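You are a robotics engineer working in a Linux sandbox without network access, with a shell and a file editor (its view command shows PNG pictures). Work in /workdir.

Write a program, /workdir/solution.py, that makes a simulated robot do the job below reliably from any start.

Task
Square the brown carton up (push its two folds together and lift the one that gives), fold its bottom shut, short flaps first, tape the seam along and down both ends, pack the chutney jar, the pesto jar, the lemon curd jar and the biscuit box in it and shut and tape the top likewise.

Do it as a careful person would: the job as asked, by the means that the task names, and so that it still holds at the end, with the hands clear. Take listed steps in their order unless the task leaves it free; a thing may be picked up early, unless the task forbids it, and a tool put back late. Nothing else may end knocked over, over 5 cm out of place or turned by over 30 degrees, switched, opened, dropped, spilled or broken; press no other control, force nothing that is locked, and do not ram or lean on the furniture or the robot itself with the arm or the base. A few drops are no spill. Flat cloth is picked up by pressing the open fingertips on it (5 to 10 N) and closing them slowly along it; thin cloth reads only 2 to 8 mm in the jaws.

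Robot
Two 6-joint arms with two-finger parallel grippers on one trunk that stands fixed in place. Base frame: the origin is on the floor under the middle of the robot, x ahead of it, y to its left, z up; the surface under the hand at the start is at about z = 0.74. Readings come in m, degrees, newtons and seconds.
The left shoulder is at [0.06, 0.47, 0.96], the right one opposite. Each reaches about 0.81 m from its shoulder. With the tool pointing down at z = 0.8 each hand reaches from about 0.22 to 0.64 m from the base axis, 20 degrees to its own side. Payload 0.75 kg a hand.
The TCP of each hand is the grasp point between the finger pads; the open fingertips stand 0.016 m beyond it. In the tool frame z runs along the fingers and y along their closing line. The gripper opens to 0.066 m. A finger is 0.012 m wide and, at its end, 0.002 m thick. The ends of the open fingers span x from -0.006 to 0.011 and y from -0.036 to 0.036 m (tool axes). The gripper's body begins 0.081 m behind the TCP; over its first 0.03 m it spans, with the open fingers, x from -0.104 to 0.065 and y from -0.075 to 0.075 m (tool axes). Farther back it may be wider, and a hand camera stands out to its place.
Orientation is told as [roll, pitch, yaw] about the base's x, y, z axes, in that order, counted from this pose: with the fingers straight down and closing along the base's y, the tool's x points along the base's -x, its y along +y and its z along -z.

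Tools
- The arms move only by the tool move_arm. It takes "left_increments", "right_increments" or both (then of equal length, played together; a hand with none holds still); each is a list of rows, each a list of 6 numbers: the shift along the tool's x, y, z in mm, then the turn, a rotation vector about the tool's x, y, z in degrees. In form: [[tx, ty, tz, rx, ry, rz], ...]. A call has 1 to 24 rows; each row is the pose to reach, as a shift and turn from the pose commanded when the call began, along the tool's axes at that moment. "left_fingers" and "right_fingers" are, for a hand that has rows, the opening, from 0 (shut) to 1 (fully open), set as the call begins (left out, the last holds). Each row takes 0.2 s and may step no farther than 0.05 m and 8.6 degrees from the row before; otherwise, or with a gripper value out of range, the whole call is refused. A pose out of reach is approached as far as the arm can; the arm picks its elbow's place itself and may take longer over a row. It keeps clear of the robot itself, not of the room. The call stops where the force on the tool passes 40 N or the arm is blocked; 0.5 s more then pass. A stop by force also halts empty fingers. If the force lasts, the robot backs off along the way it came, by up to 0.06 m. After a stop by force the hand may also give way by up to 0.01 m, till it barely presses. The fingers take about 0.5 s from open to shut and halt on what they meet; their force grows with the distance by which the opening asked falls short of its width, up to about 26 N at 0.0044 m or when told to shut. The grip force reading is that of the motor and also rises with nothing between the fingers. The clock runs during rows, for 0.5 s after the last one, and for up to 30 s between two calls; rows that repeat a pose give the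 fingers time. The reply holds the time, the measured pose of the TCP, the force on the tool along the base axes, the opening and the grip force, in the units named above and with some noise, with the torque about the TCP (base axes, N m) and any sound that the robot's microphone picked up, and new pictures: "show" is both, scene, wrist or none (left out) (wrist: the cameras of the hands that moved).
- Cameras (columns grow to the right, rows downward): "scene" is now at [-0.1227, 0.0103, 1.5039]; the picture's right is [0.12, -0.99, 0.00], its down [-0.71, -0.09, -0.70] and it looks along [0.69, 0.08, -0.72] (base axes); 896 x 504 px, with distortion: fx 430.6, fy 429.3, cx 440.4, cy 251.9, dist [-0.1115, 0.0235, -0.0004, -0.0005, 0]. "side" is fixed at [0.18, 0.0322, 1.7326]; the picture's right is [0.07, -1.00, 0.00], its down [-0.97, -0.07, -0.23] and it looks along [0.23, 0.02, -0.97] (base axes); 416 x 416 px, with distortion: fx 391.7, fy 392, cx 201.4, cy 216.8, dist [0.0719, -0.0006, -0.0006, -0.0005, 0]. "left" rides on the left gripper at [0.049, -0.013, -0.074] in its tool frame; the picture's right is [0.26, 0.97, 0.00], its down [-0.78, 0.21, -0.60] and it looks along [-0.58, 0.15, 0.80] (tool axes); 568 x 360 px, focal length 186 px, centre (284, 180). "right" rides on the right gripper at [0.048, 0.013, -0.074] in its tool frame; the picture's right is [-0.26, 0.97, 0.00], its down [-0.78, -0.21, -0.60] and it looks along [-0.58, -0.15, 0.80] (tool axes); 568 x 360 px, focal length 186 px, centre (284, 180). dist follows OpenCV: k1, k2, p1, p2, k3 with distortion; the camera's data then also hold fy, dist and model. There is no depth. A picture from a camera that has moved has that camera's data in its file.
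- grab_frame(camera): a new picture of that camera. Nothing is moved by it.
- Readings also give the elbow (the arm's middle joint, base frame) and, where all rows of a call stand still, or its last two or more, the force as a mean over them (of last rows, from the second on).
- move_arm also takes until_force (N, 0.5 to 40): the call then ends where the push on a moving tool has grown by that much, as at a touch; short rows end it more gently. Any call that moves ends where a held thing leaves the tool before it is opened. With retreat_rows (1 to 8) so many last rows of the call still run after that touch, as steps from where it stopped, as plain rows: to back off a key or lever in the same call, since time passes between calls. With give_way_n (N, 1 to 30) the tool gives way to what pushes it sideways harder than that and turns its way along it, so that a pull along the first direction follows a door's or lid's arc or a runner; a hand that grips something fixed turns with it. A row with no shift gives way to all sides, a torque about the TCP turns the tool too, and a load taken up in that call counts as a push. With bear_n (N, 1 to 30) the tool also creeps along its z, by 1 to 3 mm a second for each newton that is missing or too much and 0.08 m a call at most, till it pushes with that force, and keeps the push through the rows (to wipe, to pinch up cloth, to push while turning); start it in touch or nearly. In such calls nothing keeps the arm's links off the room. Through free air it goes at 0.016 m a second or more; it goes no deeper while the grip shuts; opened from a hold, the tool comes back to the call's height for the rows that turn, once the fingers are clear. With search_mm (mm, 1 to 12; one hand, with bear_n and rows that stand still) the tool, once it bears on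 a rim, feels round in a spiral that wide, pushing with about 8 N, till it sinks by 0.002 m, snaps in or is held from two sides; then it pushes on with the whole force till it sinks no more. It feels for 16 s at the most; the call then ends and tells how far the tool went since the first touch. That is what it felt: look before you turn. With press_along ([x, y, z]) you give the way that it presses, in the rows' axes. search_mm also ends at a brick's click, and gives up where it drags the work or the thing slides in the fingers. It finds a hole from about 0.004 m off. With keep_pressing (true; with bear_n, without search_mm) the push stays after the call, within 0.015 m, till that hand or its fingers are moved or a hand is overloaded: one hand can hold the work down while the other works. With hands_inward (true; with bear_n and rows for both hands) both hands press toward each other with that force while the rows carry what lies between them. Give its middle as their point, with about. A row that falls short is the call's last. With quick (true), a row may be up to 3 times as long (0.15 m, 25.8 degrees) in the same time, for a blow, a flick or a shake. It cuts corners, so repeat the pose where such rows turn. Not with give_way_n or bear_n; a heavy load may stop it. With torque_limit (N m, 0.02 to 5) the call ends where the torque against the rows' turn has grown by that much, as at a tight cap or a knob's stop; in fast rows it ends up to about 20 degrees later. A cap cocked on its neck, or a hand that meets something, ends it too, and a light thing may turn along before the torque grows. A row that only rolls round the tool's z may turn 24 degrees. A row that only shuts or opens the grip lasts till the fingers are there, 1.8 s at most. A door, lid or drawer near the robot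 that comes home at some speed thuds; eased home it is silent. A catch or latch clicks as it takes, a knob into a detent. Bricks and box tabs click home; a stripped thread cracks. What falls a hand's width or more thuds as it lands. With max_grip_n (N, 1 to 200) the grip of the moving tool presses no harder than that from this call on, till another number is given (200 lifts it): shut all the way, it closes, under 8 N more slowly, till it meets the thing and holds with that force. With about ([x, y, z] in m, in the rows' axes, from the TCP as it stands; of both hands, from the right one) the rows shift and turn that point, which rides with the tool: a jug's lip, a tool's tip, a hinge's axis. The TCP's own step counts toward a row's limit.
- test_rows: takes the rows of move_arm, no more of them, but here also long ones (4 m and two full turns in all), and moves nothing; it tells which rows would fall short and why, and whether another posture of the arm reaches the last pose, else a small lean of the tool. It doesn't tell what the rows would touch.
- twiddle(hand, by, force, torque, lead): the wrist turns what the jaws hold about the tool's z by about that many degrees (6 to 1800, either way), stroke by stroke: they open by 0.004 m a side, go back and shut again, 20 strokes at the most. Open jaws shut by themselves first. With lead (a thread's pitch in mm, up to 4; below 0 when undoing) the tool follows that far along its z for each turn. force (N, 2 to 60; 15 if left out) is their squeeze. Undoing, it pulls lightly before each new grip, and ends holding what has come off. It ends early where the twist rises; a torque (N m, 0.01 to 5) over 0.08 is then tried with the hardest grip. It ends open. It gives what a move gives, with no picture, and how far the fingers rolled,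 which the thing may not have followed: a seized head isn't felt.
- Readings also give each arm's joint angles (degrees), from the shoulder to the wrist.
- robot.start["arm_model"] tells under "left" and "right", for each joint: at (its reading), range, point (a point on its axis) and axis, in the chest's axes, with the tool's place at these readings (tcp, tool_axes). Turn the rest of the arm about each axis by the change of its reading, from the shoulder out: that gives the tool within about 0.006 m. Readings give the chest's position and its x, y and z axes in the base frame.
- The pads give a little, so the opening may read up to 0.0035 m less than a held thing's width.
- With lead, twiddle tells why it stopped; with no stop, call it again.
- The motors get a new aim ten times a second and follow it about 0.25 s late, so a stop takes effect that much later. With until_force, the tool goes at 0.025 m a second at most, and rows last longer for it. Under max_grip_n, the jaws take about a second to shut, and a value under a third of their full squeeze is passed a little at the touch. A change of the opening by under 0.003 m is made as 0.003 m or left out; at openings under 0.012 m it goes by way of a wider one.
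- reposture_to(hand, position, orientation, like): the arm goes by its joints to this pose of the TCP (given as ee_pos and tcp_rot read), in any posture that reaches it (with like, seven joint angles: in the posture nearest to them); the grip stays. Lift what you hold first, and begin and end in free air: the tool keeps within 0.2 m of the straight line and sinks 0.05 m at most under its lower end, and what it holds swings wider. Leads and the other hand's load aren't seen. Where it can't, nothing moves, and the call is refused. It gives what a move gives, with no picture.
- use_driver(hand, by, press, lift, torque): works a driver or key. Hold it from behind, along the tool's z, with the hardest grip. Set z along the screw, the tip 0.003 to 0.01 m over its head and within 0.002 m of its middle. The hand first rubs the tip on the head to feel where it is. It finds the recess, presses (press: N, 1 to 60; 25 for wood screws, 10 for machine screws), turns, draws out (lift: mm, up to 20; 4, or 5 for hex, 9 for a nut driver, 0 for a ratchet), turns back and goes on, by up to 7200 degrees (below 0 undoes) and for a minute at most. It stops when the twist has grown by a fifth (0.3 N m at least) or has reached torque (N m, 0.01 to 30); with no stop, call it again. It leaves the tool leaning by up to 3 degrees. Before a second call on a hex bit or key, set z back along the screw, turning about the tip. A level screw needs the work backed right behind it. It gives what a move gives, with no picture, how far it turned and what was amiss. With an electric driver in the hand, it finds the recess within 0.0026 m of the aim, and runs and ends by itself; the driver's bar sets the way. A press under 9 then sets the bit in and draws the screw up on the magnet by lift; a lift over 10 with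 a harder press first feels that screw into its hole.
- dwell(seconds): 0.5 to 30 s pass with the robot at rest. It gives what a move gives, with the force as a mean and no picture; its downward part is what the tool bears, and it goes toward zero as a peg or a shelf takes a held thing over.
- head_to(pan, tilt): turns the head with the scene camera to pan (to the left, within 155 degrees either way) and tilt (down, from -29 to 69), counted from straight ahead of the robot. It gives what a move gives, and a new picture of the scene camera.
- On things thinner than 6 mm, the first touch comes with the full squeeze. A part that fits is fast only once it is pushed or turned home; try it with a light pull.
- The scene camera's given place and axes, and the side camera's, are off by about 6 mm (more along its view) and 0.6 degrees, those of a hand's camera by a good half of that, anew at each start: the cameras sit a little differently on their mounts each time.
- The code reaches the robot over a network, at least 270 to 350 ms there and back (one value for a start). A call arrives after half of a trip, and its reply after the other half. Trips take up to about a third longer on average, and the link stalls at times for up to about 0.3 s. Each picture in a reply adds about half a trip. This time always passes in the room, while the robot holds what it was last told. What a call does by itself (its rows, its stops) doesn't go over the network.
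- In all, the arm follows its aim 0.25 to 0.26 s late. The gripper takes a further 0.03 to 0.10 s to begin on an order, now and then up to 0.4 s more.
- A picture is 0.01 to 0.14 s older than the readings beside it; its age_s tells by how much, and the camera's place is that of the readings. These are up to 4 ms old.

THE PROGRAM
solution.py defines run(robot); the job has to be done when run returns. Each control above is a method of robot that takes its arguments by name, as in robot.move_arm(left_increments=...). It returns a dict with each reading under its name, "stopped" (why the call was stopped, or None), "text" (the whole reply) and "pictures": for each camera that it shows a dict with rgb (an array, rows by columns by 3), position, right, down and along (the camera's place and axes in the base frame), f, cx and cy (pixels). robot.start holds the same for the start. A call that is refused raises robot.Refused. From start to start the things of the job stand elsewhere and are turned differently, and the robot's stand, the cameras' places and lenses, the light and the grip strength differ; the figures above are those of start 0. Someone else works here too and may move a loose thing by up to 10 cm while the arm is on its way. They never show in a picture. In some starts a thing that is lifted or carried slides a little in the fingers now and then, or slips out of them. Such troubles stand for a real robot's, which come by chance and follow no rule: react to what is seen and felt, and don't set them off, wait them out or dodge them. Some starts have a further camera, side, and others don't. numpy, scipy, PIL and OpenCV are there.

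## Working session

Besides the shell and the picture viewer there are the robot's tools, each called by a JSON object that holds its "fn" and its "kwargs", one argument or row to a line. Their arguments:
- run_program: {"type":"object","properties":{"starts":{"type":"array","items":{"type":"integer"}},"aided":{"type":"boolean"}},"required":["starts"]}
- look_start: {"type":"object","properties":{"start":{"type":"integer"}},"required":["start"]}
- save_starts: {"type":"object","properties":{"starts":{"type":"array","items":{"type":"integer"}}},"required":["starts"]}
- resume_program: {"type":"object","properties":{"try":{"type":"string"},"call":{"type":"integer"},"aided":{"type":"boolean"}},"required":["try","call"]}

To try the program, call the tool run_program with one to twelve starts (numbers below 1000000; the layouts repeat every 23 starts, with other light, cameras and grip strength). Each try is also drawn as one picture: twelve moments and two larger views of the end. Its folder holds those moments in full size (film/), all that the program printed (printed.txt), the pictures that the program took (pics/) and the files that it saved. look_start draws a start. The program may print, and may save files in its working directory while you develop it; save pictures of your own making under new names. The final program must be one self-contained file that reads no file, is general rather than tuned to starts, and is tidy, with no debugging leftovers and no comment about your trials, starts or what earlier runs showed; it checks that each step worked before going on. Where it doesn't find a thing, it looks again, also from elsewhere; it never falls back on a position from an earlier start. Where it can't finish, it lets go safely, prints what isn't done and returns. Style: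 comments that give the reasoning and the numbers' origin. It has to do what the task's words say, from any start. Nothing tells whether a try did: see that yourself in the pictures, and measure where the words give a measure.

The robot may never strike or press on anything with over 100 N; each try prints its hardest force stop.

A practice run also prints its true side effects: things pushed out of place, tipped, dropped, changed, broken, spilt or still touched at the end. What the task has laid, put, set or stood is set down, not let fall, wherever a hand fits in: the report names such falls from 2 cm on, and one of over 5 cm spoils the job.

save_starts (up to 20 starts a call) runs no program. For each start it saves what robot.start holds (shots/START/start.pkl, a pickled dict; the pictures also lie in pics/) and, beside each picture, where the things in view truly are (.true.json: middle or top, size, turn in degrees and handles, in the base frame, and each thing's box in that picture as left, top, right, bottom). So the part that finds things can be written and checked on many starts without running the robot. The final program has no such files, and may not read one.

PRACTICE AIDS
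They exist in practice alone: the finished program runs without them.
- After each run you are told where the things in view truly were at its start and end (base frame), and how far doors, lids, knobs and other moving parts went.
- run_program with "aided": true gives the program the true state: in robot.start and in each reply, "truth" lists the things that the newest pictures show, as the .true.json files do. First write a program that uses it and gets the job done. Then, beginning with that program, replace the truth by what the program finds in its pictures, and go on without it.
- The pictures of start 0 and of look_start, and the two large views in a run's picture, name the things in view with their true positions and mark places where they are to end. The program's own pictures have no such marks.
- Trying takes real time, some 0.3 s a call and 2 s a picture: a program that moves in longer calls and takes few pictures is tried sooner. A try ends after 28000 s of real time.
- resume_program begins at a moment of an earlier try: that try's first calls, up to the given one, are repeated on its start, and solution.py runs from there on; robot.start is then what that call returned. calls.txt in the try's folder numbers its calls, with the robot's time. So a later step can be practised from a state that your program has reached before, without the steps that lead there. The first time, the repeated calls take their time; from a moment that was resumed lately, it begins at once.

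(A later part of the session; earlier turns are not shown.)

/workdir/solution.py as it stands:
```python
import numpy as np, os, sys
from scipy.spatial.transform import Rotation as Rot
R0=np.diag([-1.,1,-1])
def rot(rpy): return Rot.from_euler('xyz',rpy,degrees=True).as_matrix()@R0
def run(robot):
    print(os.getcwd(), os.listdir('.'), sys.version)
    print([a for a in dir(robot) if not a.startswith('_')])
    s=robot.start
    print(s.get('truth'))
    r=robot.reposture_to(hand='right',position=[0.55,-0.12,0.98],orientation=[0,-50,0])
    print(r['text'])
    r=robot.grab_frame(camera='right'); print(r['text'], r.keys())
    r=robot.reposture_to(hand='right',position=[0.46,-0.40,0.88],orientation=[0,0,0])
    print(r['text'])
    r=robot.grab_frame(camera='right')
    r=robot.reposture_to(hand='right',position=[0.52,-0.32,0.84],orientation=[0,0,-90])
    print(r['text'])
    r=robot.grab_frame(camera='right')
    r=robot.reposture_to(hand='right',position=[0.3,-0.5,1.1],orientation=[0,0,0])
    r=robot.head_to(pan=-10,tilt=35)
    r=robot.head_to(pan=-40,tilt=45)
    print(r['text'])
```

{"fn": "run_program", "kwargs": {
  "starts": [0],
  "aided": true
}}

```text
start 0: the program ran to its end; ended at 14 s after 9 calls; force stops 0; side effects: none; picture: runs/003_start0/film.png
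truly, at the start (base frame, m): brown carton middle [0.358, 0.006, 0.742], turned -72.0 degrees; chutney jar middle [0.684, 0.192, 0.778], turned 73.0 degrees; brown carton inside top [0.316, -0.008, 0.818], turned -72.0 degrees; pesto jar middle [0.605, 0.204, 0.778], turned 82.0 degrees; lemon curd jar middle [0.526, 0.217, 0.778], turned 91.0 degrees; biscuit box middle [0.447, 0.229, 0.774], turned 81.0 degrees; brown carton back bottom flap middle [0.319, -0.164, 0.751], turned to 0.0 degrees (shut 90.0, open 0.0); brown carton back wall middle [0.404, -0.137, 0.751], turned to 178.0 degrees (shut 90.0, open 0.0); brown carton front bottom flap middle [0.274, -0.021, 0.742], turned to 0.0 degrees (shut 90.0, open 0.0); brown carton left bottom flap middle [0.27, 0.004, 0.748], turned to 0.0 degrees (shut 90.0, open 0.0); brown carton left wall middle [0.351, 0.03, 0.748], turned to 2.0 degrees (shut 90.0, open 0.0); brown carton back top flap middle [0.488, -0.11, 0.751], turned to 0.0 degrees (shut 90.0, open 0.0); brown carton front top flap middle [0.443, 0.033, 0.742], turned to 0.0 degrees (shut 90.0, open 0.0); brown carton left top flap middle [0.432, 0.055, 0.748], turned to 0.0 degrees (shut 90.0, open 0.0); pantry tray middle [0.558, 0.212, 0.746], turned 81.0 degrees
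truly, at the end (base frame, m): brown carton middle [0.358, 0.006, 0.742], turned -72.0 degrees; chutney jar middle [0.684, 0.192, 0.778], turned 73.0 degrees; brown carton inside top [0.316, -0.008, 0.818], turned -72.0 degrees; pesto jar middle [0.605, 0.204, 0.778], turned 82.0 degrees; lemon curd jar middle [0.526, 0.217, 0.778], turned 91.0 degrees; biscuit box middle [0.447, 0.229, 0.774], turned 81.0 degrees; brown carton left top flap middle [0.432, 0.055, 0.748], turned to 0.0 degrees (shut 90.0, open 0.0); brown carton left wall middle [0.351, 0.03, 0.748], turned to 2.0 degrees (shut 90.0, open 0.0); pantry tray middle [0.558, 0.212, 0.746], turned 81.0 degrees; red tape gun middle [0.528, -0.489, 0.769], turned -14.0 degrees; brown carton front top flap middle [0.443, 0.033, 0.742], turned to 0.0 degrees (shut 90.0, open 0.0); brown carton left bottom flap middle [0.27, 0.004, 0.748], turned to 0.0 degrees (shut 90.0, open 0.0); brown carton front bottom flap middle [0.274, -0.021, 0.742], turned to 0.0 degrees (shut 90.0, open 0.0)
truly, parts that move: brown carton back bottom flap turns from 90 (shut) to 0 (open) degrees: 0 at the start, 0 to 0 on the way, 0 at the end; brown carton back wall turns from 90 (shut) to 0 (open) degrees: 178 at the start, 178 to 178 on the way, 178 at the end; brown carton front bottom flap turns from 90 (shut) to 0 (open) degrees: 0 at the start, 0 to 0 on the way, 0 at the end; brown carton left bottom flap turns from 90 (shut) to 0 (open) degrees: 0 at the start, 0 to 0 on the way, 0 at the end; brown carton left wall turns from 90 (shut) to 0 (open) degrees: 2 at the start, 2 to 2 on the way, 2 at the end; brown carton back top flap turns from 90 (shut) to 0 (open) degrees: 0 at the start, 0 to 0 on the way, 0 at the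 end; brown carton front top flap turns from 90 (shut) to 0 (open) degrees: 0 at the start, 0 to 0 on the way, 0 at the end; brown carton left top flap turns from 90 (shut) to 0 (open) degrees: 0 at the start, 0 to 0 on the way, 0 at the end
ht_finger_gap: 0.0659
right_gripper_force: 0.1
right_joint angles: [46.2, 29.4, 0.0, 77.5, -49.4, 46.5, 72.9]
right_elbow: [0.198, -0.3258, 1.1918]
chest position: [0.0, -0.0001, 0.9602]
chest axes: [[1.0, 0.0, 0.0], [0.0, 1.0, 0.0], [0.0, 0.0, 1.0]]
head pan, tilt: [7.0, 45.7]
taken dict_keys(['stopped', 'text', 'taken', 'truth', 'pictures'])
time_s: 4.4
left_ee_pos: [0.3362, 0.2483, 1.0869]
left_tcp_rot: [0.6, 0.7, -0.1]
left_wrist_force: [-2.5, 1.8, -2.0]
left_moment: [-0.13, -0.15, -0.01]
left_finger_gap: 0.0659
left_gripper_force: 0.0
left_joint angles: [38.7, -0.2, 0.0, 85.1, 0.0, 96.0, 38.6]
left_elbow: [0.106, 0.4331, 1.26]
right_ee_pos: [0.4581, -0.4004, 0.8684]
right_tcp_rot: [-0.6, 1.3, -0.2]
right_wrist_force: [7.5, 2.0, -3.1]
right_moment: [-0.03, -0.21, 0.02]
right_finger_gap: 0.0659
right_gripper_force: 0.0
right_joint angles: [10.1, 18.9, 0.0, 102.6, -0.4, 60.0, 10.5]
right_elbow: [0.211, -0.443, 1.2248]
chest position: [0.0, -0.0001, 0.9602]
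chest axes: [[1.0, 0.0, 0.0], [0.0, 1.0, 0.0], [0.0, 0.0, 1.0]]
head pan, tilt: [7.0, 45.7]
time_s: 7.4
left_ee_pos: [0.3363, 0.2482, 1.087]
left_tcp_rot: [0.6, 0.7, -0.1]
left_wrist_force: [-1.9, 2.0, -1.4]
left_moment: [-0.1, -0.09, -0.01]
left_finger_gap: 0.0659
left_gripper_force: 0.1
left_joint angles: [38.7, -0.1, 0.0, 85.0, 0.0, 96.1, 38.6]
left_elbow: [0.106, 0.4331, 1.26]
right_ee_pos: [0.5157, -0.3227, 0.8336]
right_tcp_rot: [-0.9, -0.4, -90.0]
right_wrist_force: [-8.3, -3.2, 0.7]
right_moment: [0.09, -0.16, -0.03]
right_finger_gap: 0.0659
right_gripper_force: 0.1
right_joint angles: [17.9, 34.2, 0.0, 84.0, 0.0, 62.8, 107.9]
right_elbow: [0.2669, -0.4032, 1.175]
chest position: [0.0, -0.0001, 0.9602]
chest axes: [[1.0, 0.0, 0.0], [0.0, 1.0, 0.0], [0.0, 0.0, 1.0]]
head pan, tilt: [7.0, 45.7]
time_s: 13.9
left_ee_pos: [0.3365, 0.2481, 1.0872]
left_tcp_rot: [0.6, 0.6, -0.1]
left_wrist_force: [1.5, -1.0, 2.6]
left_moment: [0.05, 0.2, -0.03]
left_finger_gap: 0.0659
left_gripper_force: 0.0
left_joint angles: [38.7, -0.1, 0.0, 85.0, 0.0, 96.0, 38.6]
left_elbow: [0.106, 0.4331, 1.26]
right_ee_pos: [0.302, -0.4999, 1.096]
right_tcp_rot: [0.1, 0.7, 0.0]
right_wrist_force: [4.2, 0.2, 1.9]
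right_moment: [-0.03, -0.2, -0.01]
right_finger_gap: 0.0659
right_gripper_force: 0.1
right_joint angles: [-7.0, -20.9, 0.0, 104.4, 0.0, 97.3, -7.0]
right_elbow: [0.0089, -0.4643, 1.2612]
chest position: [0.0, -0.0001, 0.9602]
chest axes: [[1.0, 0.0, 0.0], [0.0, 1.0, 0.0], [0.0, 0.0, 1.0]]
head pan, tilt: [-40.0, 45.0]
```

```bash
cd /workdir; ls -R runs/003_start0; cat runs/003_start0/calls.txt; head -c 900 runs/003_start0/printed.txt; python3 -c "
from PIL import Image
import glob
fs=sorted(glob.glob('runs/003_start0/pics/*right.png'))
print(fs)
"
```

```text
runs/003_start0:
calls.txt
film
film.png
pics
printed.txt
solution.py

runs/003_start0/film:
00_0s.png
01_0s.png
02_7s.png
03_7s.png
04_7s.png
05_12s.png
06_12s.png
07_14s.png
08_14s.png
09_14s.png
10_14s.png
11_14s.png

runs/003_start0/pics:
000_left.json
000_left.png
000_right.json
000_right.png
000_scene.json
000_scene.png
000_side.json
000_side.png
002_right.json
002_right.png
004_right.json
004_right.png
007_right.json
007_right.png
009_scene.json
009_scene.png
010_scene.json
010_scene.png
1 1.9 s reposture_to
2 2.2 s grab_frame
3 4.4 s reposture_to
4 5.0 s grab_frame
5 7.4 s reposture_to
6 7.8 s grab_frame
7 10.5 s reposture_to
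8 12.0 s head_to
9 13.9 s head_to
/workdir/runs/003_start0 ['.link', 'solution.py', 'printed.txt', 'pics'] 3.13.15 (main, Aug  5 2026, 12:25:43) [GCC 15.3.0]
['Refused', 'start']
[{'name': 'brown carton', 'centre': [0.358, 0.006, 0.742], 'size': [0.2, 0.101, 0.004], 'yaw': -72.0, 'tilt': 0, 'foot_top_z': [0.74, 0.743]}, {'name': 'chutney jar', 'centre': [0.684, 0.192, 0.778], 'size': [0.052, 0.052, 0.069], 'yaw': 73.0, 'tilt': 0, 'foot_top_z': [0.744, 0.813]}, {'name': 'brown carton inside', 'top': [0.316, -0.008, 0.818], 'size': [0.188, 0.138], 'yaw': -72.0}, {'name': 'pesto jar', 'centre': [0.605, 0.204, 0.778], 'size': [0.052, 0.052, 0.069], 'yaw': 82.0, 'tilt': 0, 'foot_top_z': [0.744, 0.813]}, {'name': 'lemon curd jar', 'centre': [0.526, 0.217, 0.778], 'size': [0.052, 0.052, 0.069], 'yaw': 91.0, 'tilt': 0, 'foot_top_z': [0.744, 0.813]}, {'name': 'biscuit box', 'centre': [0.447, 0.229, 0.774], 'size': [0.045, 0.085, ['runs/003_start0/pics/000_right.png', 'runs/003_start0/pics/002_right.png', 'runs/003_start0/pics/004_right.png', 'runs/003_start0/pics/007_right.png']
```

```bash
cd /workdir; python3 -c "
from PIL import Image
d='runs/003_start0/pics/'
a=Image.open(d+'002_right.png').rotate(180).resize((1136,720),Image.LANCZOS)
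a.save('v/a.png')
b=Image.open(d+'004_right.png').resize((852,540),Image.LANCZOS)
c=Image.open(d+'007_right.png').resize((852,540),Image.LANCZOS)
W=Image.new('RGB',(1704,540));W.paste(b,(0,0));W.paste(c,(852,0));W.save('v/b.png')
Image.open(d+'009_scene.png').crop((250,130,550,330)).resize((1200,800),Image.LANCZOS).save('v/c.png')
"
```

```text
(no output)
```

View /workdir/v/a.png

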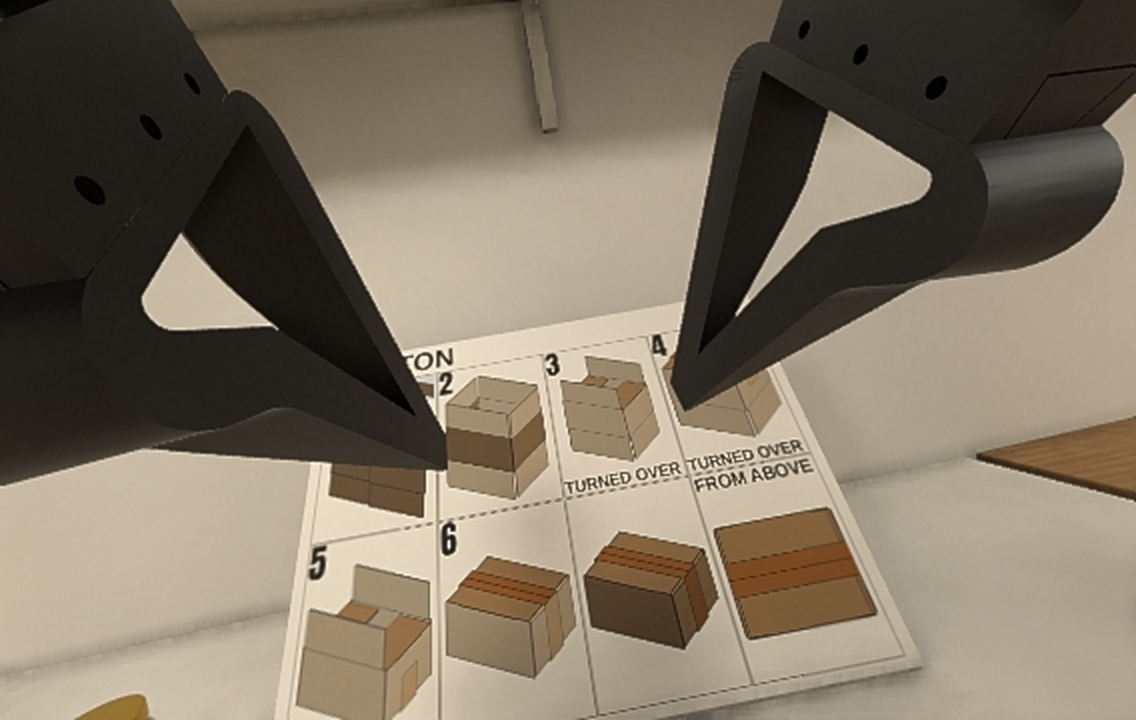

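View /workdir/v/b.png

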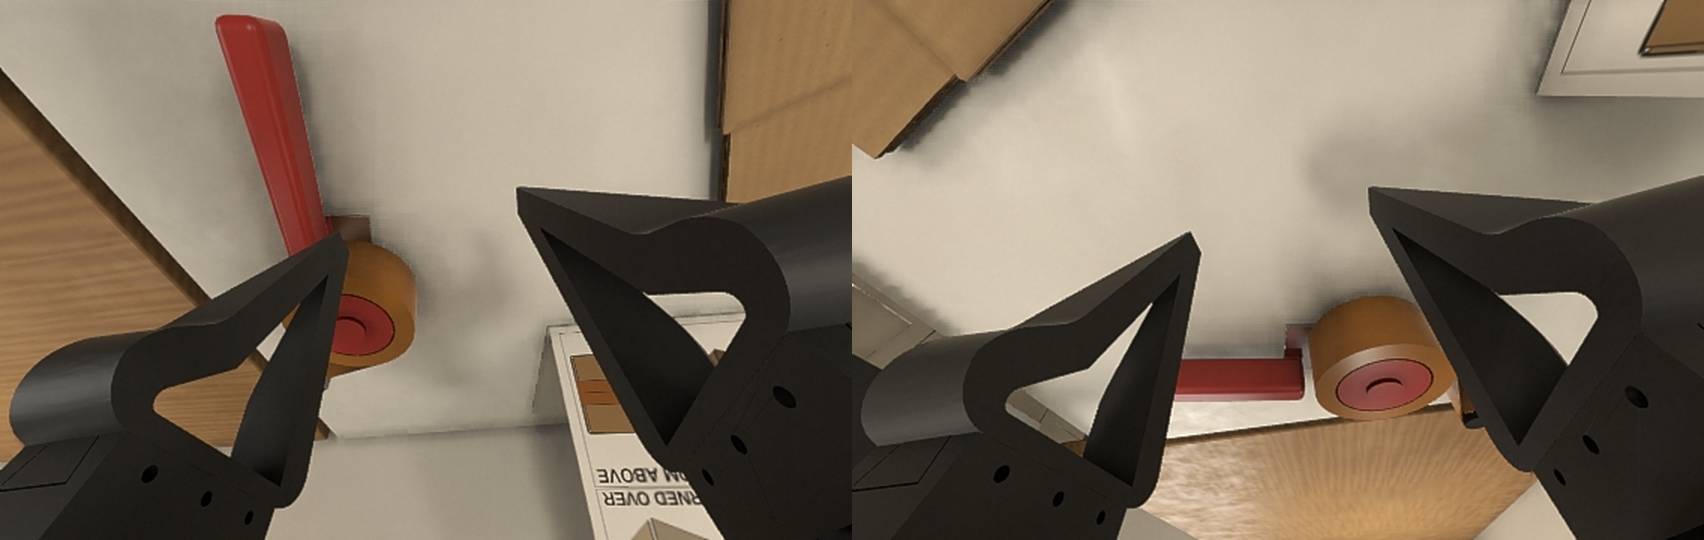

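```bash
cd /workdir; mkdir -p dev; cat > dev/lib.py <<'EOF'
import numpy as np, pickle, json
from scipy.spatial.transform import Rotation as Rot
np.set_printoptions(precision=4, suppress=True, linewidth=160)
R0=np.diag([-1.,1,-1])
Z=np.array([0,0,1.])
def A(*a): return np.array(a,float)
def unit(v): v=np.asarray(v,float); return v/np.linalg.norm(v)
def rot(rpy): return Rot.from_euler('xyz',rpy,degrees=True).as_matrix()@R0
def rpy(R): return Rot.from_matrix(R@R0).as_euler('xyz',degrees=True)
def about(ax,deg): return Rot.from_rotvec(unit(ax)*np.radians(deg)).as_matrix()
def frame(z,x=None,y=None):
    z=unit(z)
    if x is not None:
        x=unit(x-np.dot(x,z)*z); y=np.cross(z,x)
    else:
        y=unit(y-np.dot(y,z)*z); x=np.cross(y,z)
    return np.column_stack([x,y,z])
SH={'left':A(.06,.47,.96),'right':A(.06,-.47,.96)}
LIM=np.array([[-175,175],[-104,70],[0,0],[2,178],[-175,175],[-105,126],[-175,175]],float)
UA=np.hypot(.3,.05955); UB=np.degrees(np.arctan2(.05955,.3)); FA=.3; TL=.1998
def fk(h,q,full=False):
    s=1 if h=='right' else -1
    R=about(Z,s*q[0]); R1=R; R=R@about([0,1,0],q[1]); e=SH[h]+R@A(.05955,0,.3)
    R=R@about([0,1,0],q[3]-90); w=e+R@A(FA,0,0); f=R[:,0]
    R=R@about([1,0,0],s*q[4]); ax6=R[:,1]; R=R@about([0,1,0],q[5])@about([1,0,0],s*q[6])
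    p=w+R[:,0]*TL; T=np.column_stack([-R[:,2],R[:,1],R[:,0]])
    if full: return p,T,e,w,[(SH[h],s*Z),(SH[h],R1[:,1]),(e,R1[:,1]),(w,s*f),(w,ax6),(w,s*T[:,2])]
    return p,T
def ik(h,p,T):
    s=1 if h=='right' else -1
    w=p-T[:,2]*TL-SH[h]; hd=np.degrees(np.arctan2(w[1],w[0])); r=np.hypot(w[0],w[1]); d=np.linalg.norm(w)
    c=(UA**2+d*d-FA**2)/(2*UA*d)
    if abs(c)>1: return []
    el=np.degrees(np.arctan2(w[2],r)+np.arccos(c)); q2=90-el-UB
    ev=A(np.cos(np.radians(el)),np.sin(np.radians(el)))*UA
    fp=np.degrees(np.arctan2(w[2]-ev[1],r-ev[0])); q4=90-fp-q2
    Rf=about(Z,hd)@about([0,1,0],-fp)
    M=Rf.T@np.column_stack([T[:,2],T[:,1],-T[:,0]])
    a,b,c=Rot.from_matrix(M).as_euler('XYX',degrees=True)
    wr=lambda v:(v+180)%360-180
    return [A(s*hd,q2,0,q4,s*a,b,s*c),A(s*hd,q2,0,q4,wr(s*a+180),-b,wr(s*c+180))]
def margin(q): 
    i=[0,1,3,4,5,6]; return float(np.min(np.minimum(q-LIM[:,0],LIM[:,1]-q)[i]))
class Bot:
    def __init__(s,robot,cmd=None):
        s.r=robot; s.last=robot.start; s.T={}; s.cmd={}; s.n=0; s.log=[]
        s.upd(robot.start)
        for h in SH: s.cmd[h]=s.pose(h)
    def upd(s,r):
        if 'left_ee_pos' in r: s.last=r
        for t in r.get('truth') or []: s.T[t['name']]=dict(t,at=s.n)
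        if r.get('stopped'): print('STOPPED',s.n,r['stopped'])
        ex=[l for l in r['text'].split('\n') if l and not l.startswith(('left_','right_','chest','head pan','time_s','taken'))]
        if ex: print('  [%d]'%s.n,' | '.join(ex))
        return r
    def call(s,name,**k):
        r=getattr(s.r,name)(**k); s.n+=1; s.upd(r)
        if 'left_ee_pos' in r: s.log.append(dict(n=s.n,name=name,cmd=dict(s.cmd),r={a:b for a,b in r.items() if a not in('pictures','text')}))
        return r
    def pose(s,h): return A(*s.last[h+'_ee_pos']),rot(s.last[h+'_tcp_rot'])
    def q(s,h): return A(*s.last[h+'_joint angles'])
    def F(s,h): return A(*s.last[h+'_wrist_force'])
    def gap(s,h): return s.last[h+'_finger_gap']
    def repo(s,h,p,R,like=None):
        k={} if like is None else dict(like=[float(v) for v in like])
        old=s.cmd[h]; s.cmd[h]=(A(*p),R)
        try: return s.call('reposture_to',hand=h,position=[float(v) for v in p],orientation=[float(v) for v in rpy(R)],**k)
        except s.r.Refused as e: s.cmd[h]=old; raise
    def move(s,left=None,right=None,step=.03,turn=7,lf=None,rf=None,hold=0,**k):
        paths={h:([w] if isinstance(w,tuple) else list(w)) for h,w in(('left',left),('right',right)) if w is not None}
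        for h,f in(('left',lf),('right',rf)):
            if f is not None and h not in paths: paths[h]=[s.cmd[h]]*(max([len(v) for v in paths.values()]+[1]))
        m=max(len(v) for v in paths.values())
        for h in paths: paths[h]=paths[h]+[paths[h][-1]]*(m-len(paths[h]))
        rows={h:[] for h in paths}; cur={h:s.cmd[h] for h in paths}
        for i in range(m):
            n=1; d={}
            for h in paths:
                p,R=paths[h][i]; p=A(*p); rv=Rot.from_matrix(cur[h][1].T@R).as_rotvec(); d[h]=(p-cur[h][0],rv)
                n=max(n,int(np.ceil(np.linalg.norm(d[h][0])/step-1e-6)),int(np.ceil(np.degrees(np.linalg.norm(rv))/turn-1e-6)))
            for h in paths:
                for j in range(1,n+1): rows[h].append((cur[h][0]+d[h][0]*j/n,cur[h][1]@Rot.from_rotvec(d[h][1]*j/n).as_matrix()))
                cur[h]=rows[h][-1]
        for h in rows: rows[h]+=[rows[h][-1]]*hold
        N=len(next(iter(rows.values()))); show=k.pop('show',None)
        for a in range(0,N,24):
            kk=dict(k)
            for h in rows:
                p0,Rc=s.cmd[h]
                kk[h+'_increments']=[[*map(float,Rc.T@(p-p0)*1000),*map(float,np.degrees(Rot.from_matrix(Rc.T@R).as_rotvec()))] for p,R in rows[h][a:a+24]]
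                s.cmd[h]=rows[h][a:a+24][-1]
                f=lf if h=='left' else rf
                if f is not None and a==0: kk[h+'_fingers']=float(f)
            if show and a+24>=N: kk['show']=show
            r=s.call('move_arm',**kk)
            if r['stopped']:
                for h in rows: s.cmd[h]=s.pose(h)
                break
        return r
    def go(s,left=None,right=None,fix=1,**k):
        """move, then take out what the readings show is left"""
        r=s.move(left,right,**k)
        tg={h:(w if isinstance(w,tuple) else w[-1]) for h,w in(('left',left),('right',right)) if w is not None}
        for i in range(fix):
            if r['stopped']: break
            nw={}
            for h,(p,R) in tg.items():
                pm,Rm=s.pose(h); nw[h]=(s.cmd[h][0]+A(*p)-pm,R@Rm.T@s.cmd[h][1])
            r=s.move(**nw)
        return r
    def grab(s,*cams):
        for c in cams: r=s.call('grab_frame',camera=c)
        return r['pictures'][cams[-1]]
    def st(s,tag='',hs=('left','right')):
        print(tag,'#%d'%s.n,*['%s p%s e%s F%s g%.4f'%(h[0],s.pose(h)[0].round(3),((s.pose(h)[0]-s.cmd[h][0])*1000).round(0),s.F(h).round(0),s.gap(h)) for h in hs])
    def ang(s,tag=''):
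        o=[]
        for n,t in s.T.items():
            if 'now' in t and t['at']>=s.n-3: o.append('%s=%.0f'%(''.join(w[0] for w in n.split()[2:]) if 'flap' not in n else n.split()[2][:2]+n.split()[3][0].upper(),t['now']))
        c=s.T.get('brown carton',{})
        print(tag,'#%d'%s.n,' '.join(o),'| c',c.get('centre'),c.get('yaw'),c.get('tilt'),c.get('at'))
    def save(s): pickle.dump(dict(cmd=s.cmd,log=s.log,T=s.T),open('bot.pkl','wb'))
def flat_frame(T):
    i=T['brown carton inside']; a=np.radians(i['yaw']); u=A(np.cos(a),np.sin(a),0); v=np.cross(Z,u)
    o=A(*i['top'])+v*.0445; o[2]=.74
    return o,u,v
EOF
cat > mk.sh <<'EOF'
#!/bin/bash
cat /workdir/dev/lib.py "$@" > /workdir/solution.py
EOF
chmod +x mk.sh
python3 - <<'EOF'
import sys; sys.path.insert(0,'/workdir/dev')
from lib import *
d=pickle.load(open('/workdir/shots/0/start.pkl','rb'))
for h in SH:
    q=A(*d['arm_model'][h]['at']); p,T=fk(h,q); print(p,d[h+'_ee_pos'],rpy(T),d[h+'_tcp_rot']); print(ik(h,p,T)[0])
print(fk('right',A(46.2, 29.4, 0.0, 77.5, -49.4, 46.5, 72.9))[0], rpy(fk('right',A(46.2, 29.4, 0.0, 77.5, -49.4, 46.5, 72.9))[1]))
EOF
cat > dev/e1.py <<'EOF'
def run(robot):
    b=Bot(robot)
    b.call('head_to',pan=-35,tilt=45)
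    g=b.T['red tape gun']; print(g)
    c=A(*g['centre']); a=np.radians(g['yaw']); e=A(np.cos(a),np.sin(a),0); n=np.cross(Z,e)
    cam=A(.048,.013,-.074)
    def look(tgt,d,dist,yaw):
        # put the camera at tgt-d*dist, with tgt 25 degrees above the picture's middle
        Rc=np.column_stack([unit([-0.26,0.97,0]),unit([-0.78,-0.21,-0.6]),unit([-0.58,-0.15,0.8])])
        ray=Rc@unit([0,-.35,1])
        Ra=frame(ray,x=A(1,0,0)); Rb=frame(d,x=A(np.cos(np.radians(yaw)),np.sin(np.radians(yaw)),0)*-1+A(0,0,-.01))
        R=Rb@Ra.T; p=tgt-unit(d)*dist-R@cam
        print(p,rpy(R),[margin(q) for q in ik('right',p,R)])
        try:
            b.repo('right',p,R); b.grab('right'); b.st()
        except robot.Refused as ex: print(ex)
    tip=c+e*.11
    look(tip,A(0,0,-1),.16,170)
    look(c,A(0,0,-1),.20,150)
    look(tip,-Z-n*.8,.16,-90)
    look(tip,-Z+n*.8,.17,90)
    look(tip,-Z-e*.6,.16,160)
    b.save()
EOF
./mk.sh dev/e1.py
```

```text
[0.3365 0.2481 1.0867] [0.3365, 0.2481, 1.0865] [ 0.5023  0.6611 -0.139 ] [0.5, 0.6, -0.1]
[38.74 -0.18  0.   85.15  0.02 95.86 38.6 ]
[ 0.3406 -0.09    1.0048] [0.3408, -0.09, 1.0049] [-0.7571  0.5907  0.3159] [-0.8, 0.5, 0.3]
[53.55 23.86  0.   67.22  0.02 89.88 53.23]
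[ 0.548  -0.1201  0.9747] [ -0.4827 -49.3227   0.2681]
```

{"fn": "run_program", "kwargs": {
  "starts": [0],
  "aided": true
}}

```text
start 0: the program crashed; ended at 2 s after 1 calls; force stops 0; side effects: none; picture: runs/004_start0/film.png
truly, at the start (base frame, m): brown carton middle [0.358, 0.006, 0.742], turned -72.0 degrees; chutney jar middle [0.684, 0.192, 0.778], turned 73.0 degrees; brown carton inside top [0.316, -0.008, 0.818], turned -72.0 degrees; pesto jar middle [0.605, 0.204, 0.778], turned 82.0 degrees; lemon curd jar middle [0.526, 0.217, 0.778], turned 91.0 degrees; biscuit box middle [0.447, 0.229, 0.774], turned 81.0 degrees; brown carton back bottom flap middle [0.319, -0.164, 0.751], turned to 0.0 degrees (shut 90.0, open 0.0); brown carton back wall middle [0.404, -0.137, 0.751], turned to 178.0 degrees (shut 90.0, open 0.0); brown carton front bottom flap middle [0.274, -0.021, 0.742], turned to 0.0 degrees (shut 90.0, open 0.0); brown carton left bottom flap middle [0.27, 0.004, 0.748], turned to 0.0 degrees (shut 90.0, open 0.0); brown carton left wall middle [0.351, 0.03, 0.748], turned to 2.0 degrees (shut 90.0, open 0.0); brown carton back top flap middle [0.488, -0.11, 0.751], turned to 0.0 degrees (shut 90.0, open 0.0); brown carton front top flap middle [0.443, 0.033, 0.742], turned to 0.0 degrees (shut 90.0, open 0.0); brown carton left top flap middle [0.432, 0.055, 0.748], turned to 0.0 degrees (shut 90.0, open 0.0); pantry tray middle [0.558, 0.212, 0.746], turned 81.0 degrees
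truly, at the end (base frame, m): brown carton middle [0.358, 0.006, 0.742], turned -72.0 degrees; chutney jar middle [0.684, 0.192, 0.778], turned 73.0 degrees; brown carton inside top [0.316, -0.008, 0.818], turned -72.0 degrees; pesto jar middle [0.605, 0.204, 0.778], turned 82.0 degrees; lemon curd jar middle [0.526, 0.217, 0.778], turned 91.0 degrees; biscuit box middle [0.447, 0.229, 0.774], turned 81.0 degrees; brown carton back bottom flap middle [0.319, -0.164, 0.751], turned to 0.0 degrees (shut 90.0, open 0.0); brown carton back wall middle [0.404, -0.137, 0.751], turned to 178.0 degrees (shut 90.0, open 0.0); brown carton front bottom flap middle [0.274, -0.021, 0.742], turned to 0.0 degrees (shut 90.0, open 0.0); brown carton left bottom flap middle [0.27, 0.004, 0.748], turned to 0.0 degrees (shut 90.0, open 0.0); brown carton left wall middle [0.351, 0.03, 0.748], turned to 2.0 degrees (shut 90.0, open 0.0); brown carton back top flap middle [0.488, -0.11, 0.751], turned to 0.0 degrees (shut 90.0, open 0.0); brown carton front top flap middle [0.443, 0.033, 0.742], turned to 0.0 degrees (shut 90.0, open 0.0); brown carton left top flap middle [0.432, 0.055, 0.748], turned to 0.0 degrees (shut 90.0, open 0.0); pantry tray middle [0.558, 0.212, 0.746], turned 81.0 degrees
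truly, parts that move: brown carton back bottom flap turns from 90 (shut) to 0 (open) degrees: 0 at the start, 0 to 0 on the way, 0 at the end; brown carton back wall turns from 90 (shut) to 0 (open) degrees: 178 at the start, 178 to 178 on the way, 178 at the end; brown carton front bottom flap turns from 90 (shut) to 0 (open) degrees: 0 at the start, 0 to 0 on the way, 0 at the end; brown carton left bottom flap turns from 90 (shut) to 0 (open) degrees: 0 at the start, 0 to 0 on the way, 0 at the end; brown carton left wall turns from 90 (shut) to 0 (open) degrees: 2 at the start, 2 to 2 on the way, 2 at the end; brown carton back top flap turns from 90 (shut) to 0 (open) degrees: 0 at the start, 0 to 0 on the way, 0 at the end; brown carton front top flap turns from 90 (shut) to 0 (open) degrees: 0 at the start, 0 to 0 on the way, 0 at the end; brown carton left top flap turns from 90 (shut) to 0 (open) degrees: 0 at the start, 0 to 0 on the way, 0 at the end
Traceback (most recent call last):
  File "solution.py", line 130, in run
    g=b.T['red tape gun']; print(g)
      ~~~^^^^^^^^^^^^^^^^
KeyError: 'red tape gun'
```

```bash
cd /workdir; sed -i "s/    b.call('head_to',pan=-35,tilt=45)//; s/g=b.T\['red tape gun'\]; print(g)/g=dict(centre=[.528,-.489,.769],yaw=-14)/; s/    b.save()/    print(b.T.get('red tape gun')); b.save()/" dev/e1.py; ./mk.sh dev/e1.py
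```

```text
(no output)
```

{"fn": "run_program", "kwargs": {
  "starts": [0],
  "aided": true
}}

```text
start 0: the program ran to its end; ended at 15 s after 9 calls; force stops 0; side effects: none; picture: runs/005_start0/film.png
truly, at the start (base frame, m): brown carton middle [0.358, 0.006, 0.742], turned -72.0 degrees; chutney jar middle [0.684, 0.192, 0.778], turned 73.0 degrees; brown carton inside top [0.316, -0.008, 0.818], turned -72.0 degrees; pesto jar middle [0.605, 0.204, 0.778], turned 82.0 degrees; lemon curd jar middle [0.526, 0.217, 0.778], turned 91.0 degrees; biscuit box middle [0.447, 0.229, 0.774], turned 81.0 degrees; brown carton back bottom flap middle [0.319, -0.164, 0.751], turned to 0.0 degrees (shut 90.0, open 0.0); brown carton back wall middle [0.404, -0.137, 0.751], turned to 178.0 degrees (shut 90.0, open 0.0); brown carton front bottom flap middle [0.274, -0.021, 0.742], turned to 0.0 degrees (shut 90.0, open 0.0); brown carton left bottom flap middle [0.27, 0.004, 0.748], turned to 0.0 degrees (shut 90.0, open 0.0); brown carton left wall middle [0.351, 0.03, 0.748], turned to 2.0 degrees (shut 90.0, open 0.0); brown carton back top flap middle [0.488, -0.11, 0.751], turned to 0.0 degrees (shut 90.0, open 0.0); brown carton front top flap middle [0.443, 0.033, 0.742], turned to 0.0 degrees (shut 90.0, open 0.0); brown carton left top flap middle [0.432, 0.055, 0.748], turned to 0.0 degrees (shut 90.0, open 0.0); pantry tray middle [0.558, 0.212, 0.746], turned 81.0 degrees
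truly, at the end (base frame, m): brown carton middle [0.358, 0.006, 0.742], turned -72.0 degrees; chutney jar middle [0.684, 0.192, 0.778], turned 73.0 degrees; brown carton inside top [0.316, -0.008, 0.818], turned -72.0 degrees; pesto jar middle [0.605, 0.204, 0.778], turned 82.0 degrees; lemon curd jar middle [0.526, 0.217, 0.778], turned 91.0 degrees; biscuit box middle [0.447, 0.229, 0.774], turned 81.0 degrees; red tape gun middle [0.504, -0.58, 0.769], turned 40.0 degrees; brown carton left top flap middle [0.432, 0.055, 0.748], turned to 0.0 degrees (shut 90.0, open 0.0); brown carton left wall middle [0.351, 0.03, 0.748], turned to 2.0 degrees (shut 90.0, open 0.0); pantry tray middle [0.558, 0.212, 0.746], turned 81.0 degrees; brown carton front top flap middle [0.443, 0.033, 0.742], turned to 0.0 degrees (shut 90.0, open 0.0); brown carton left bottom flap middle [0.27, 0.004, 0.748], turned to 0.0 degrees (shut 90.0, open 0.0); brown carton right top flap middle [0.492, -0.135, 0.744], turned to -0.0 degrees (shut 90.0, open 0.0); brown carton front bottom flap middle [0.274, -0.021, 0.742], turned to 0.0 degrees (shut 90.0, open 0.0)
truly, parts that move: brown carton back bottom flap turns from 90 (shut) to 0 (open) degrees: 0 at the start, 0 to 0 on the way, 0 at the end; brown carton back wall turns from 90 (shut) to 0 (open) degrees: 178 at the start, 178 to 178 on the way, 178 at the end; brown carton front bottom flap turns from 90 (shut) to 0 (open) degrees: 0 at the start, 0 to 0 on the way, 0 at the end; brown carton left bottom flap turns from 90 (shut) to 0 (open) degrees: 0 at the start, 0 to 0 on the way, 0 at the end; brown carton left wall turns from 90 (shut) to 0 (open) degrees: 2 at the start, 2 to 2 on the way, 2 at the end; brown carton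 back top flap turns from 90 (shut) to 0 (open) degrees: 0 at the start, 0 to 0 on the way, 0 at the end; brown carton front top flap turns from 90 (shut) to 0 (open) degrees: 0 at the start, 0 to 0 on the way, 0 at the end; brown carton left top flap turns from 90 (shut) to 0 (open) degrees: 0 at the start, 0 to 0 on the way, 0 at the end
[ 0.6123 -0.5042  0.8435] [  4.3655  16.9786 170.    ] [9.786052817234975, 4.25935824901876]
 #2 l p[0.336 0.248 1.087] e[-0.  0.  0.] F[-3.  2. -2.] g0.0659 r p[ 0.61  -0.502  0.84 ] e[-2.  2. -4.] F[ 3. -0.  3.] g0.0659
[ 0.5108 -0.4706  0.8835] [  4.3655  16.9786 150.    ] [41.84228785508114, 12.738447935356533]
 #4 l p[0.336 0.248 1.087] e[-0.  0.  0.] F[-2.  2. -2.] g0.0659 r p[ 0.509 -0.471  0.87 ] e[ -2.  -1. -13.] F[ 8.  1. -3.] g0.0659
[ 0.6415 -0.4896  0.8429] [ -7.2106 -19.9721 -86.1079] []
 #6 l p[0.336 0.248 1.087] e[-0.  0.  1.] F[-1.  1. -2.] g0.0659 r p[ 0.639 -0.488  0.837] e[-3.  2. -6.] F[ 1. -0.  1.] g0.0659
[ 0.6264 -0.5477  0.8507] [ -7.2106 -19.9721  93.8921] [18.407285513316744, 16.65230274311341]
 #8 l p[0.336 0.248 1.087] e[-0.  0.  1.] F[-2.  1. -1.] g0.0659 r p[ 0.621 -0.546  0.828] e[ -6.   2. -23.] F[12. -4. -2.] g0.0659
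[ 0.6552 -0.5102  0.8447] [  8.0387 -13.772  159.1601] []
it found no way there; nothing moved
{'name': 'red tape gun', 'centre': [0.504, -0.58, 0.769], 'size': [0.307, 0.125, 0.058], 'yaw': 40.0, 'tilt': 0, 'foot_top_z': [0.74, 0.798], 'handles': [[0.444, -0.653, 0.769]], 'at': 8}
```

```bash
cd /workdir; cat > dev/mont.py <<'EOF'
#!/usr/bin/env python3
"""mont.py RUN PATTERN [scale] [cols] [crop l,t,r,b] [slice a:b] -> v/m.png"""
import sys,glob,os
from PIL import Image,ImageDraw
run=sys.argv[1]
if run=='last': run=sorted(glob.glob('/workdir/runs/*'),key=os.path.getmtime)[-1]
elif not os.path.isdir(run): run=glob.glob('/workdir/runs/'+run+'*')[0]
fs=[]
for p in sys.argv[2].split(','): fs+=glob.glob(run+'/pics/*'+p+'*.png') if '/' not in p else glob.glob(run+'/'+p+'*.png')
fs=sorted(set(fs))
sc=float(sys.argv[3]) if len(sys.argv)>3 else 1
cols=int(sys.argv[4]) if len(sys.argv)>4 else 3
crop=tuple(map(int,sys.argv[5].split(','))) if len(sys.argv)>5 and sys.argv[5]!='-' else None
if len(sys.argv)>6: fs=eval('fs['+sys.argv[6]+']')
ims=[]
for f in fs:
    im=Image.open(f).convert('RGB')
    if crop and ('scene' in f or 'film' in f or len(sys.argv[2].split(','))==1): im=im.crop(crop)
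    im=im.resize((int(im.width*sc),int(im.height*sc)),Image.LANCZOS); ImageDraw.Draw(im).text((3,3),os.path.basename(f)[:-4],fill=(0,0,255)); ims.append(im)
w=max(i.width for i in ims);h=max(i.height for i in ims)
W=Image.new('RGB',(w*min(cols,len(ims)),h*((len(ims)+cols-1)//cols)))
for k,i in enumerate(ims): W.paste(i,(k%cols*w,k//cols*h))
W.save('/workdir/v/m.png'); print(run,len(ims),W.size)
EOF
chmod +x dev/mont.py; dev/mont.py last right 1 3 - 1:
```

```text
/workdir/runs/005_start0 4 (1704, 720)
```

View /workdir/v/m.png

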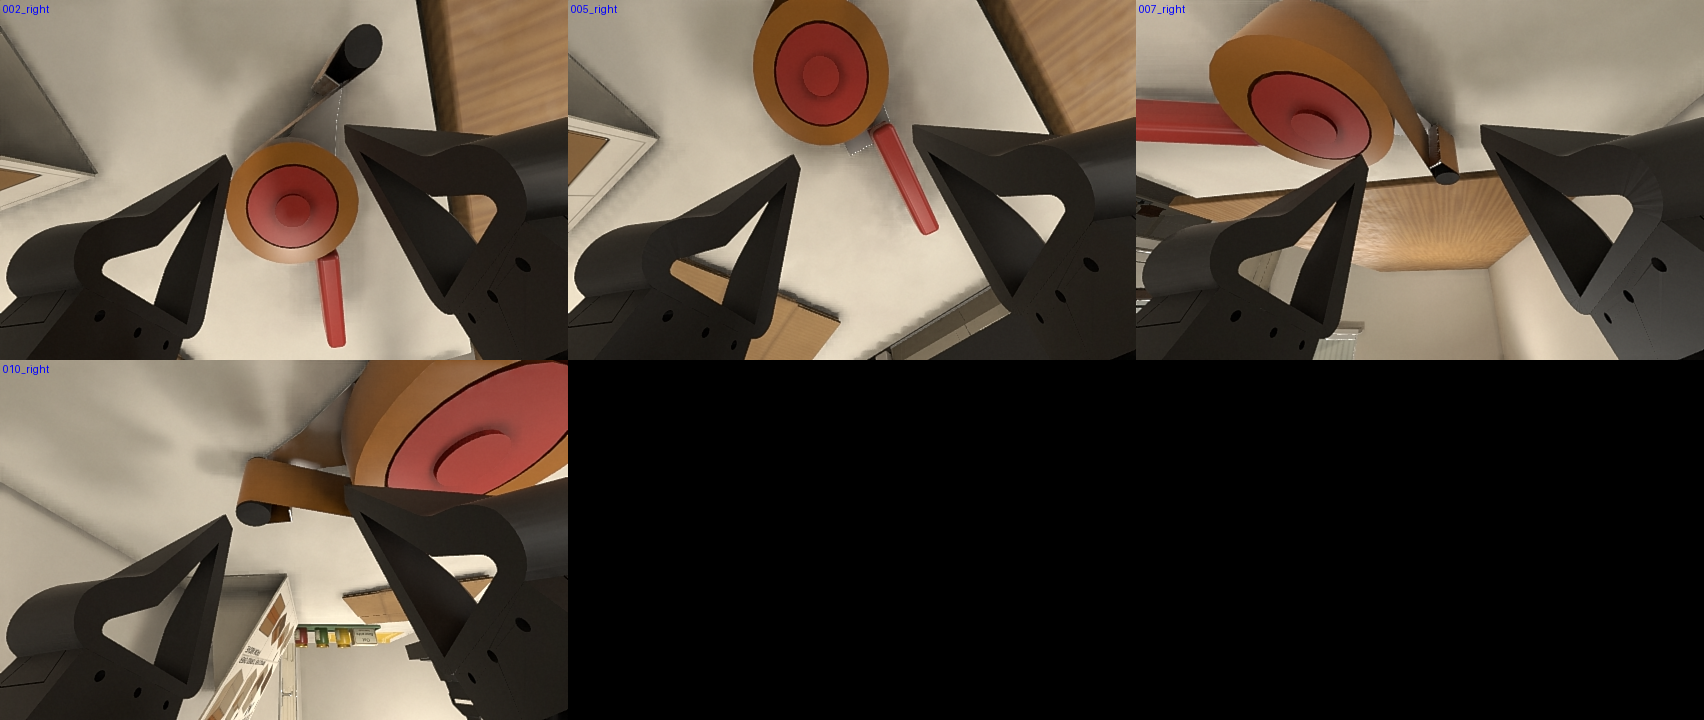

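```bash
cd /workdir; python3 -c "
from PIL import Image
d='runs/005_start0/pics/'
W=Image.new('RGB',(1800,600))
W.paste(Image.open(d+'002_right.png').crop((250,10,400,160)).resize((600,600),Image.BICUBIC),(0,0))
W.paste(Image.open(d+'007_right.png').crop((230,80,350,200)).resize((600,600),Image.BICUBIC),(600,0))
W.paste(Image.open(d+'010_right.png').crop((220,50,360,190)).resize((600,600),Image.BICUBIC),(1200,0))
W.point(lambda v:int(255*(v/255)**.65)).save('v/m.png')
"
```

```text
(no output)
```

View /workdir/v/m.png

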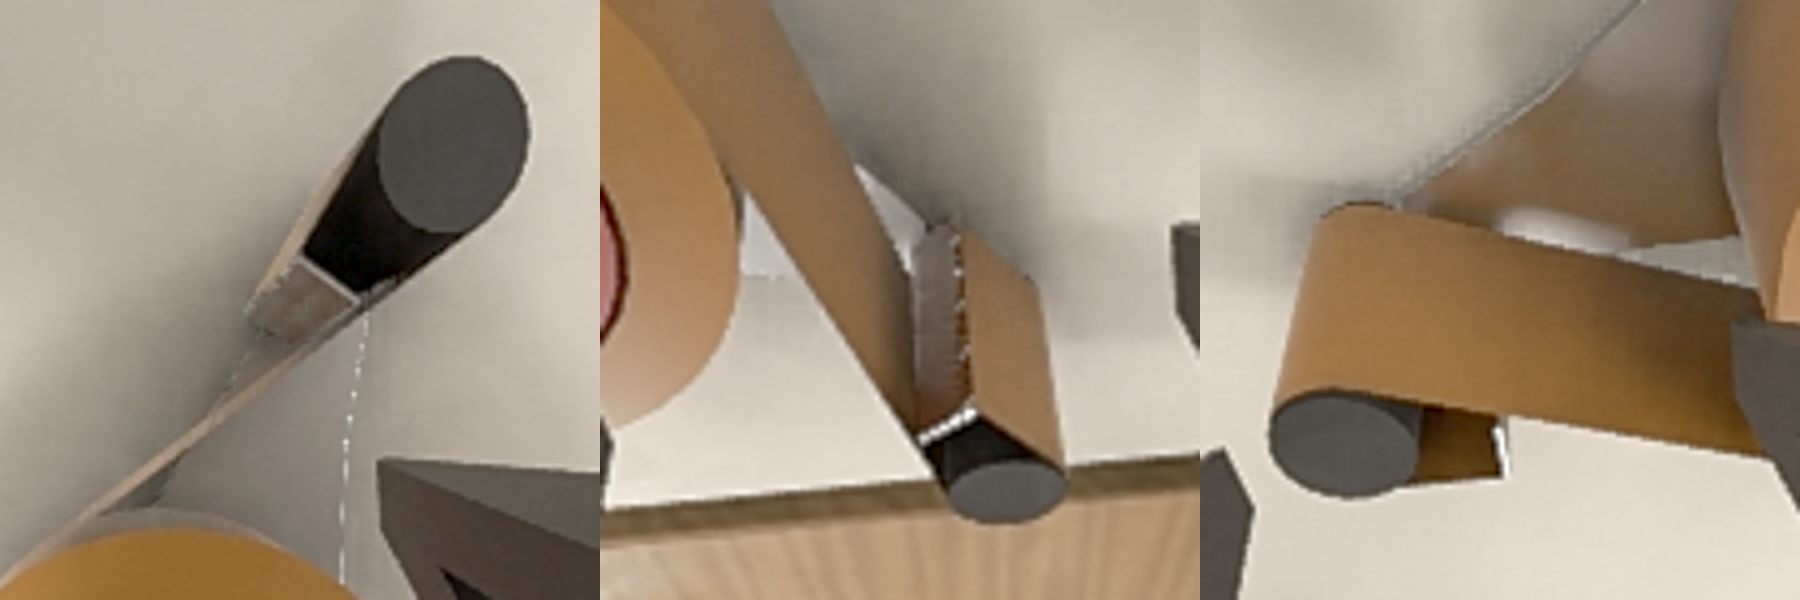

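```bash
cd /workdir; cat > dev/cam.py <<'EOF'
import json,numpy as np,cv2
def load(f):
    c=json.load(open(f[:-4]+'.json')); c={k:(np.array(v) if isinstance(v,list) else v) for k,v in c.items()}
    c['rgb']=cv2.imread(f)[:,:,::-1].copy(); return c
def K(c): return np.array([[c['f'],0,c['cx']],[0,c.get('fy',c['f']),c['cy']],[0,0,1.]])
def Rm(c): return np.array([c['right'],c['down'],c['along']])
def proj(c,P):
    X=(np.atleast_2d(P)-c['position'])@Rm(c).T
    return cv2.projectPoints(X,np.zeros(3),np.zeros(3),K(c),np.array(c.get('dist',[0.]*5),float))[0].reshape(-1,2)
def ray(c,px):
    n=cv2.undistortPoints(np.array(px,float).reshape(-1,1,2),K(c),np.array(c.get('dist',[0.]*5),float)).reshape(-1,2)
    return np.c_[n,np.ones(len(n))]@Rm(c)
def onz(c,px,z):
    d=ray(c,px); return c['position']+d*((z-c['position'][2])/d[:,2])[:,None]
def ortho(c,o,ex,ey,n,m,s):
    j,i=np.meshgrid(np.arange(n)-n/2,np.arange(m)-m/2)
    P=o+j[...,None]*s*ex-i[...,None]*s*ey
    uv=proj(c,P.reshape(-1,3)).reshape(m,n,2).astype(np.float32)
    return cv2.remap(c['rgb'],uv[...,0],uv[...,1],cv2.INTER_CUBIC)
EOF
python3 - <<'EOF'
import sys; sys.path.insert(0,'/workdir/dev')
from cam import *
a=np.radians(-14); e=np.array([np.cos(a),np.sin(a),0]); n=np.array([-np.sin(a),np.cos(a),0])
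out=[]
for f,z in(('002',.795),('005',.795)):
    c=load(f'/workdir/runs/005_start0/pics/{f}_right.png')
    im=ortho(c,np.array([.528,-.489,z]),e,n,800,400,.0005); im=(255*(im/255)**.7).astype(np.uint8)
    for k in range(0,800,40): cv2.line(im,(k,0),(k,400),(0,0,255) if k==400 else (120,160,200),1); cv2.putText(im,str((k-400)//2),(k+1,10),0,.3,(0,0,255))
    for k in range(0,400,40): cv2.line(im,(0,k),(800,k),(0,0,255) if k==200 else (120,160,200),1); cv2.putText(im,str((200-k)//2),(1,k+10),0,.3,(0,0,255))
    out.append(im)
cv2.imwrite('/workdir/v/m.png',np.hstack(out)[:,:,::-1])
EOF
cat > dev/e2.py <<'EOF'
def run(robot):
    b=Bot(robot); o,u,v=flat_frame(b.T)
    def hand(d,tilt):  # pointing along d, tilted from vertical
        t=np.radians(tilt); return frame(d*np.sin(t)-Z*np.cos(t),x=-d)
    RL=hand(u,20); RR=hand(-u,40)
    def tip(P,R): return (P-R[:,2]*.016,R)
    Apt=o-u*.1; B=o+u*.1; C=o+u*.25
    b.repo('left',*tip(Apt-u*.025+Z*.12,RL)); b.repo('right',*tip(C+u*.025+Z*.12,RR))
    b.go(tip(Apt-u*.025+Z*.03,RL),tip(C+u*.025+Z*.03,RR),lf=0,rf=0); b.st('above')
    b.grab('left','right')
    def rel(l=None,r=None,**k):
        return b.move(None if l is None else (b.cmd['left'][0]+l,b.cmd['left'][1]),None if r is None else (b.cmd['right'][0]+r,b.cmd['right'][1]),**k)
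    for i in range(6):
        d=.015 if i==0 else .005
        rel(-Z*d,-Z*d); b.st('down')
    for i in range(4):
        d=.015 if i==0 else .007
        rel(u*d,-u*d); b.st('in')
    b.grab('left','right','scene'); b.ang()
    p0=b.cmd['right'][0].copy(); 
    for a in (5,10,20,35,50,70,90):
        t=np.radians(a); 
        b.move(right=(p0+(.15*np.cos(t)-.15)*u+Z*(.15*np.sin(t)+.005-.01*a/90),RR),step=.015); b.st(a); b.grab('scene'); b.ang()
    rel(None,u*.05); b.grab('scene'); b.ang('released')
    b.call('dwell',seconds=10); b.grab('scene'); b.ang('later')
    b.save()
EOF
./mk.sh dev/e2.py
```

```text
(no output)
```

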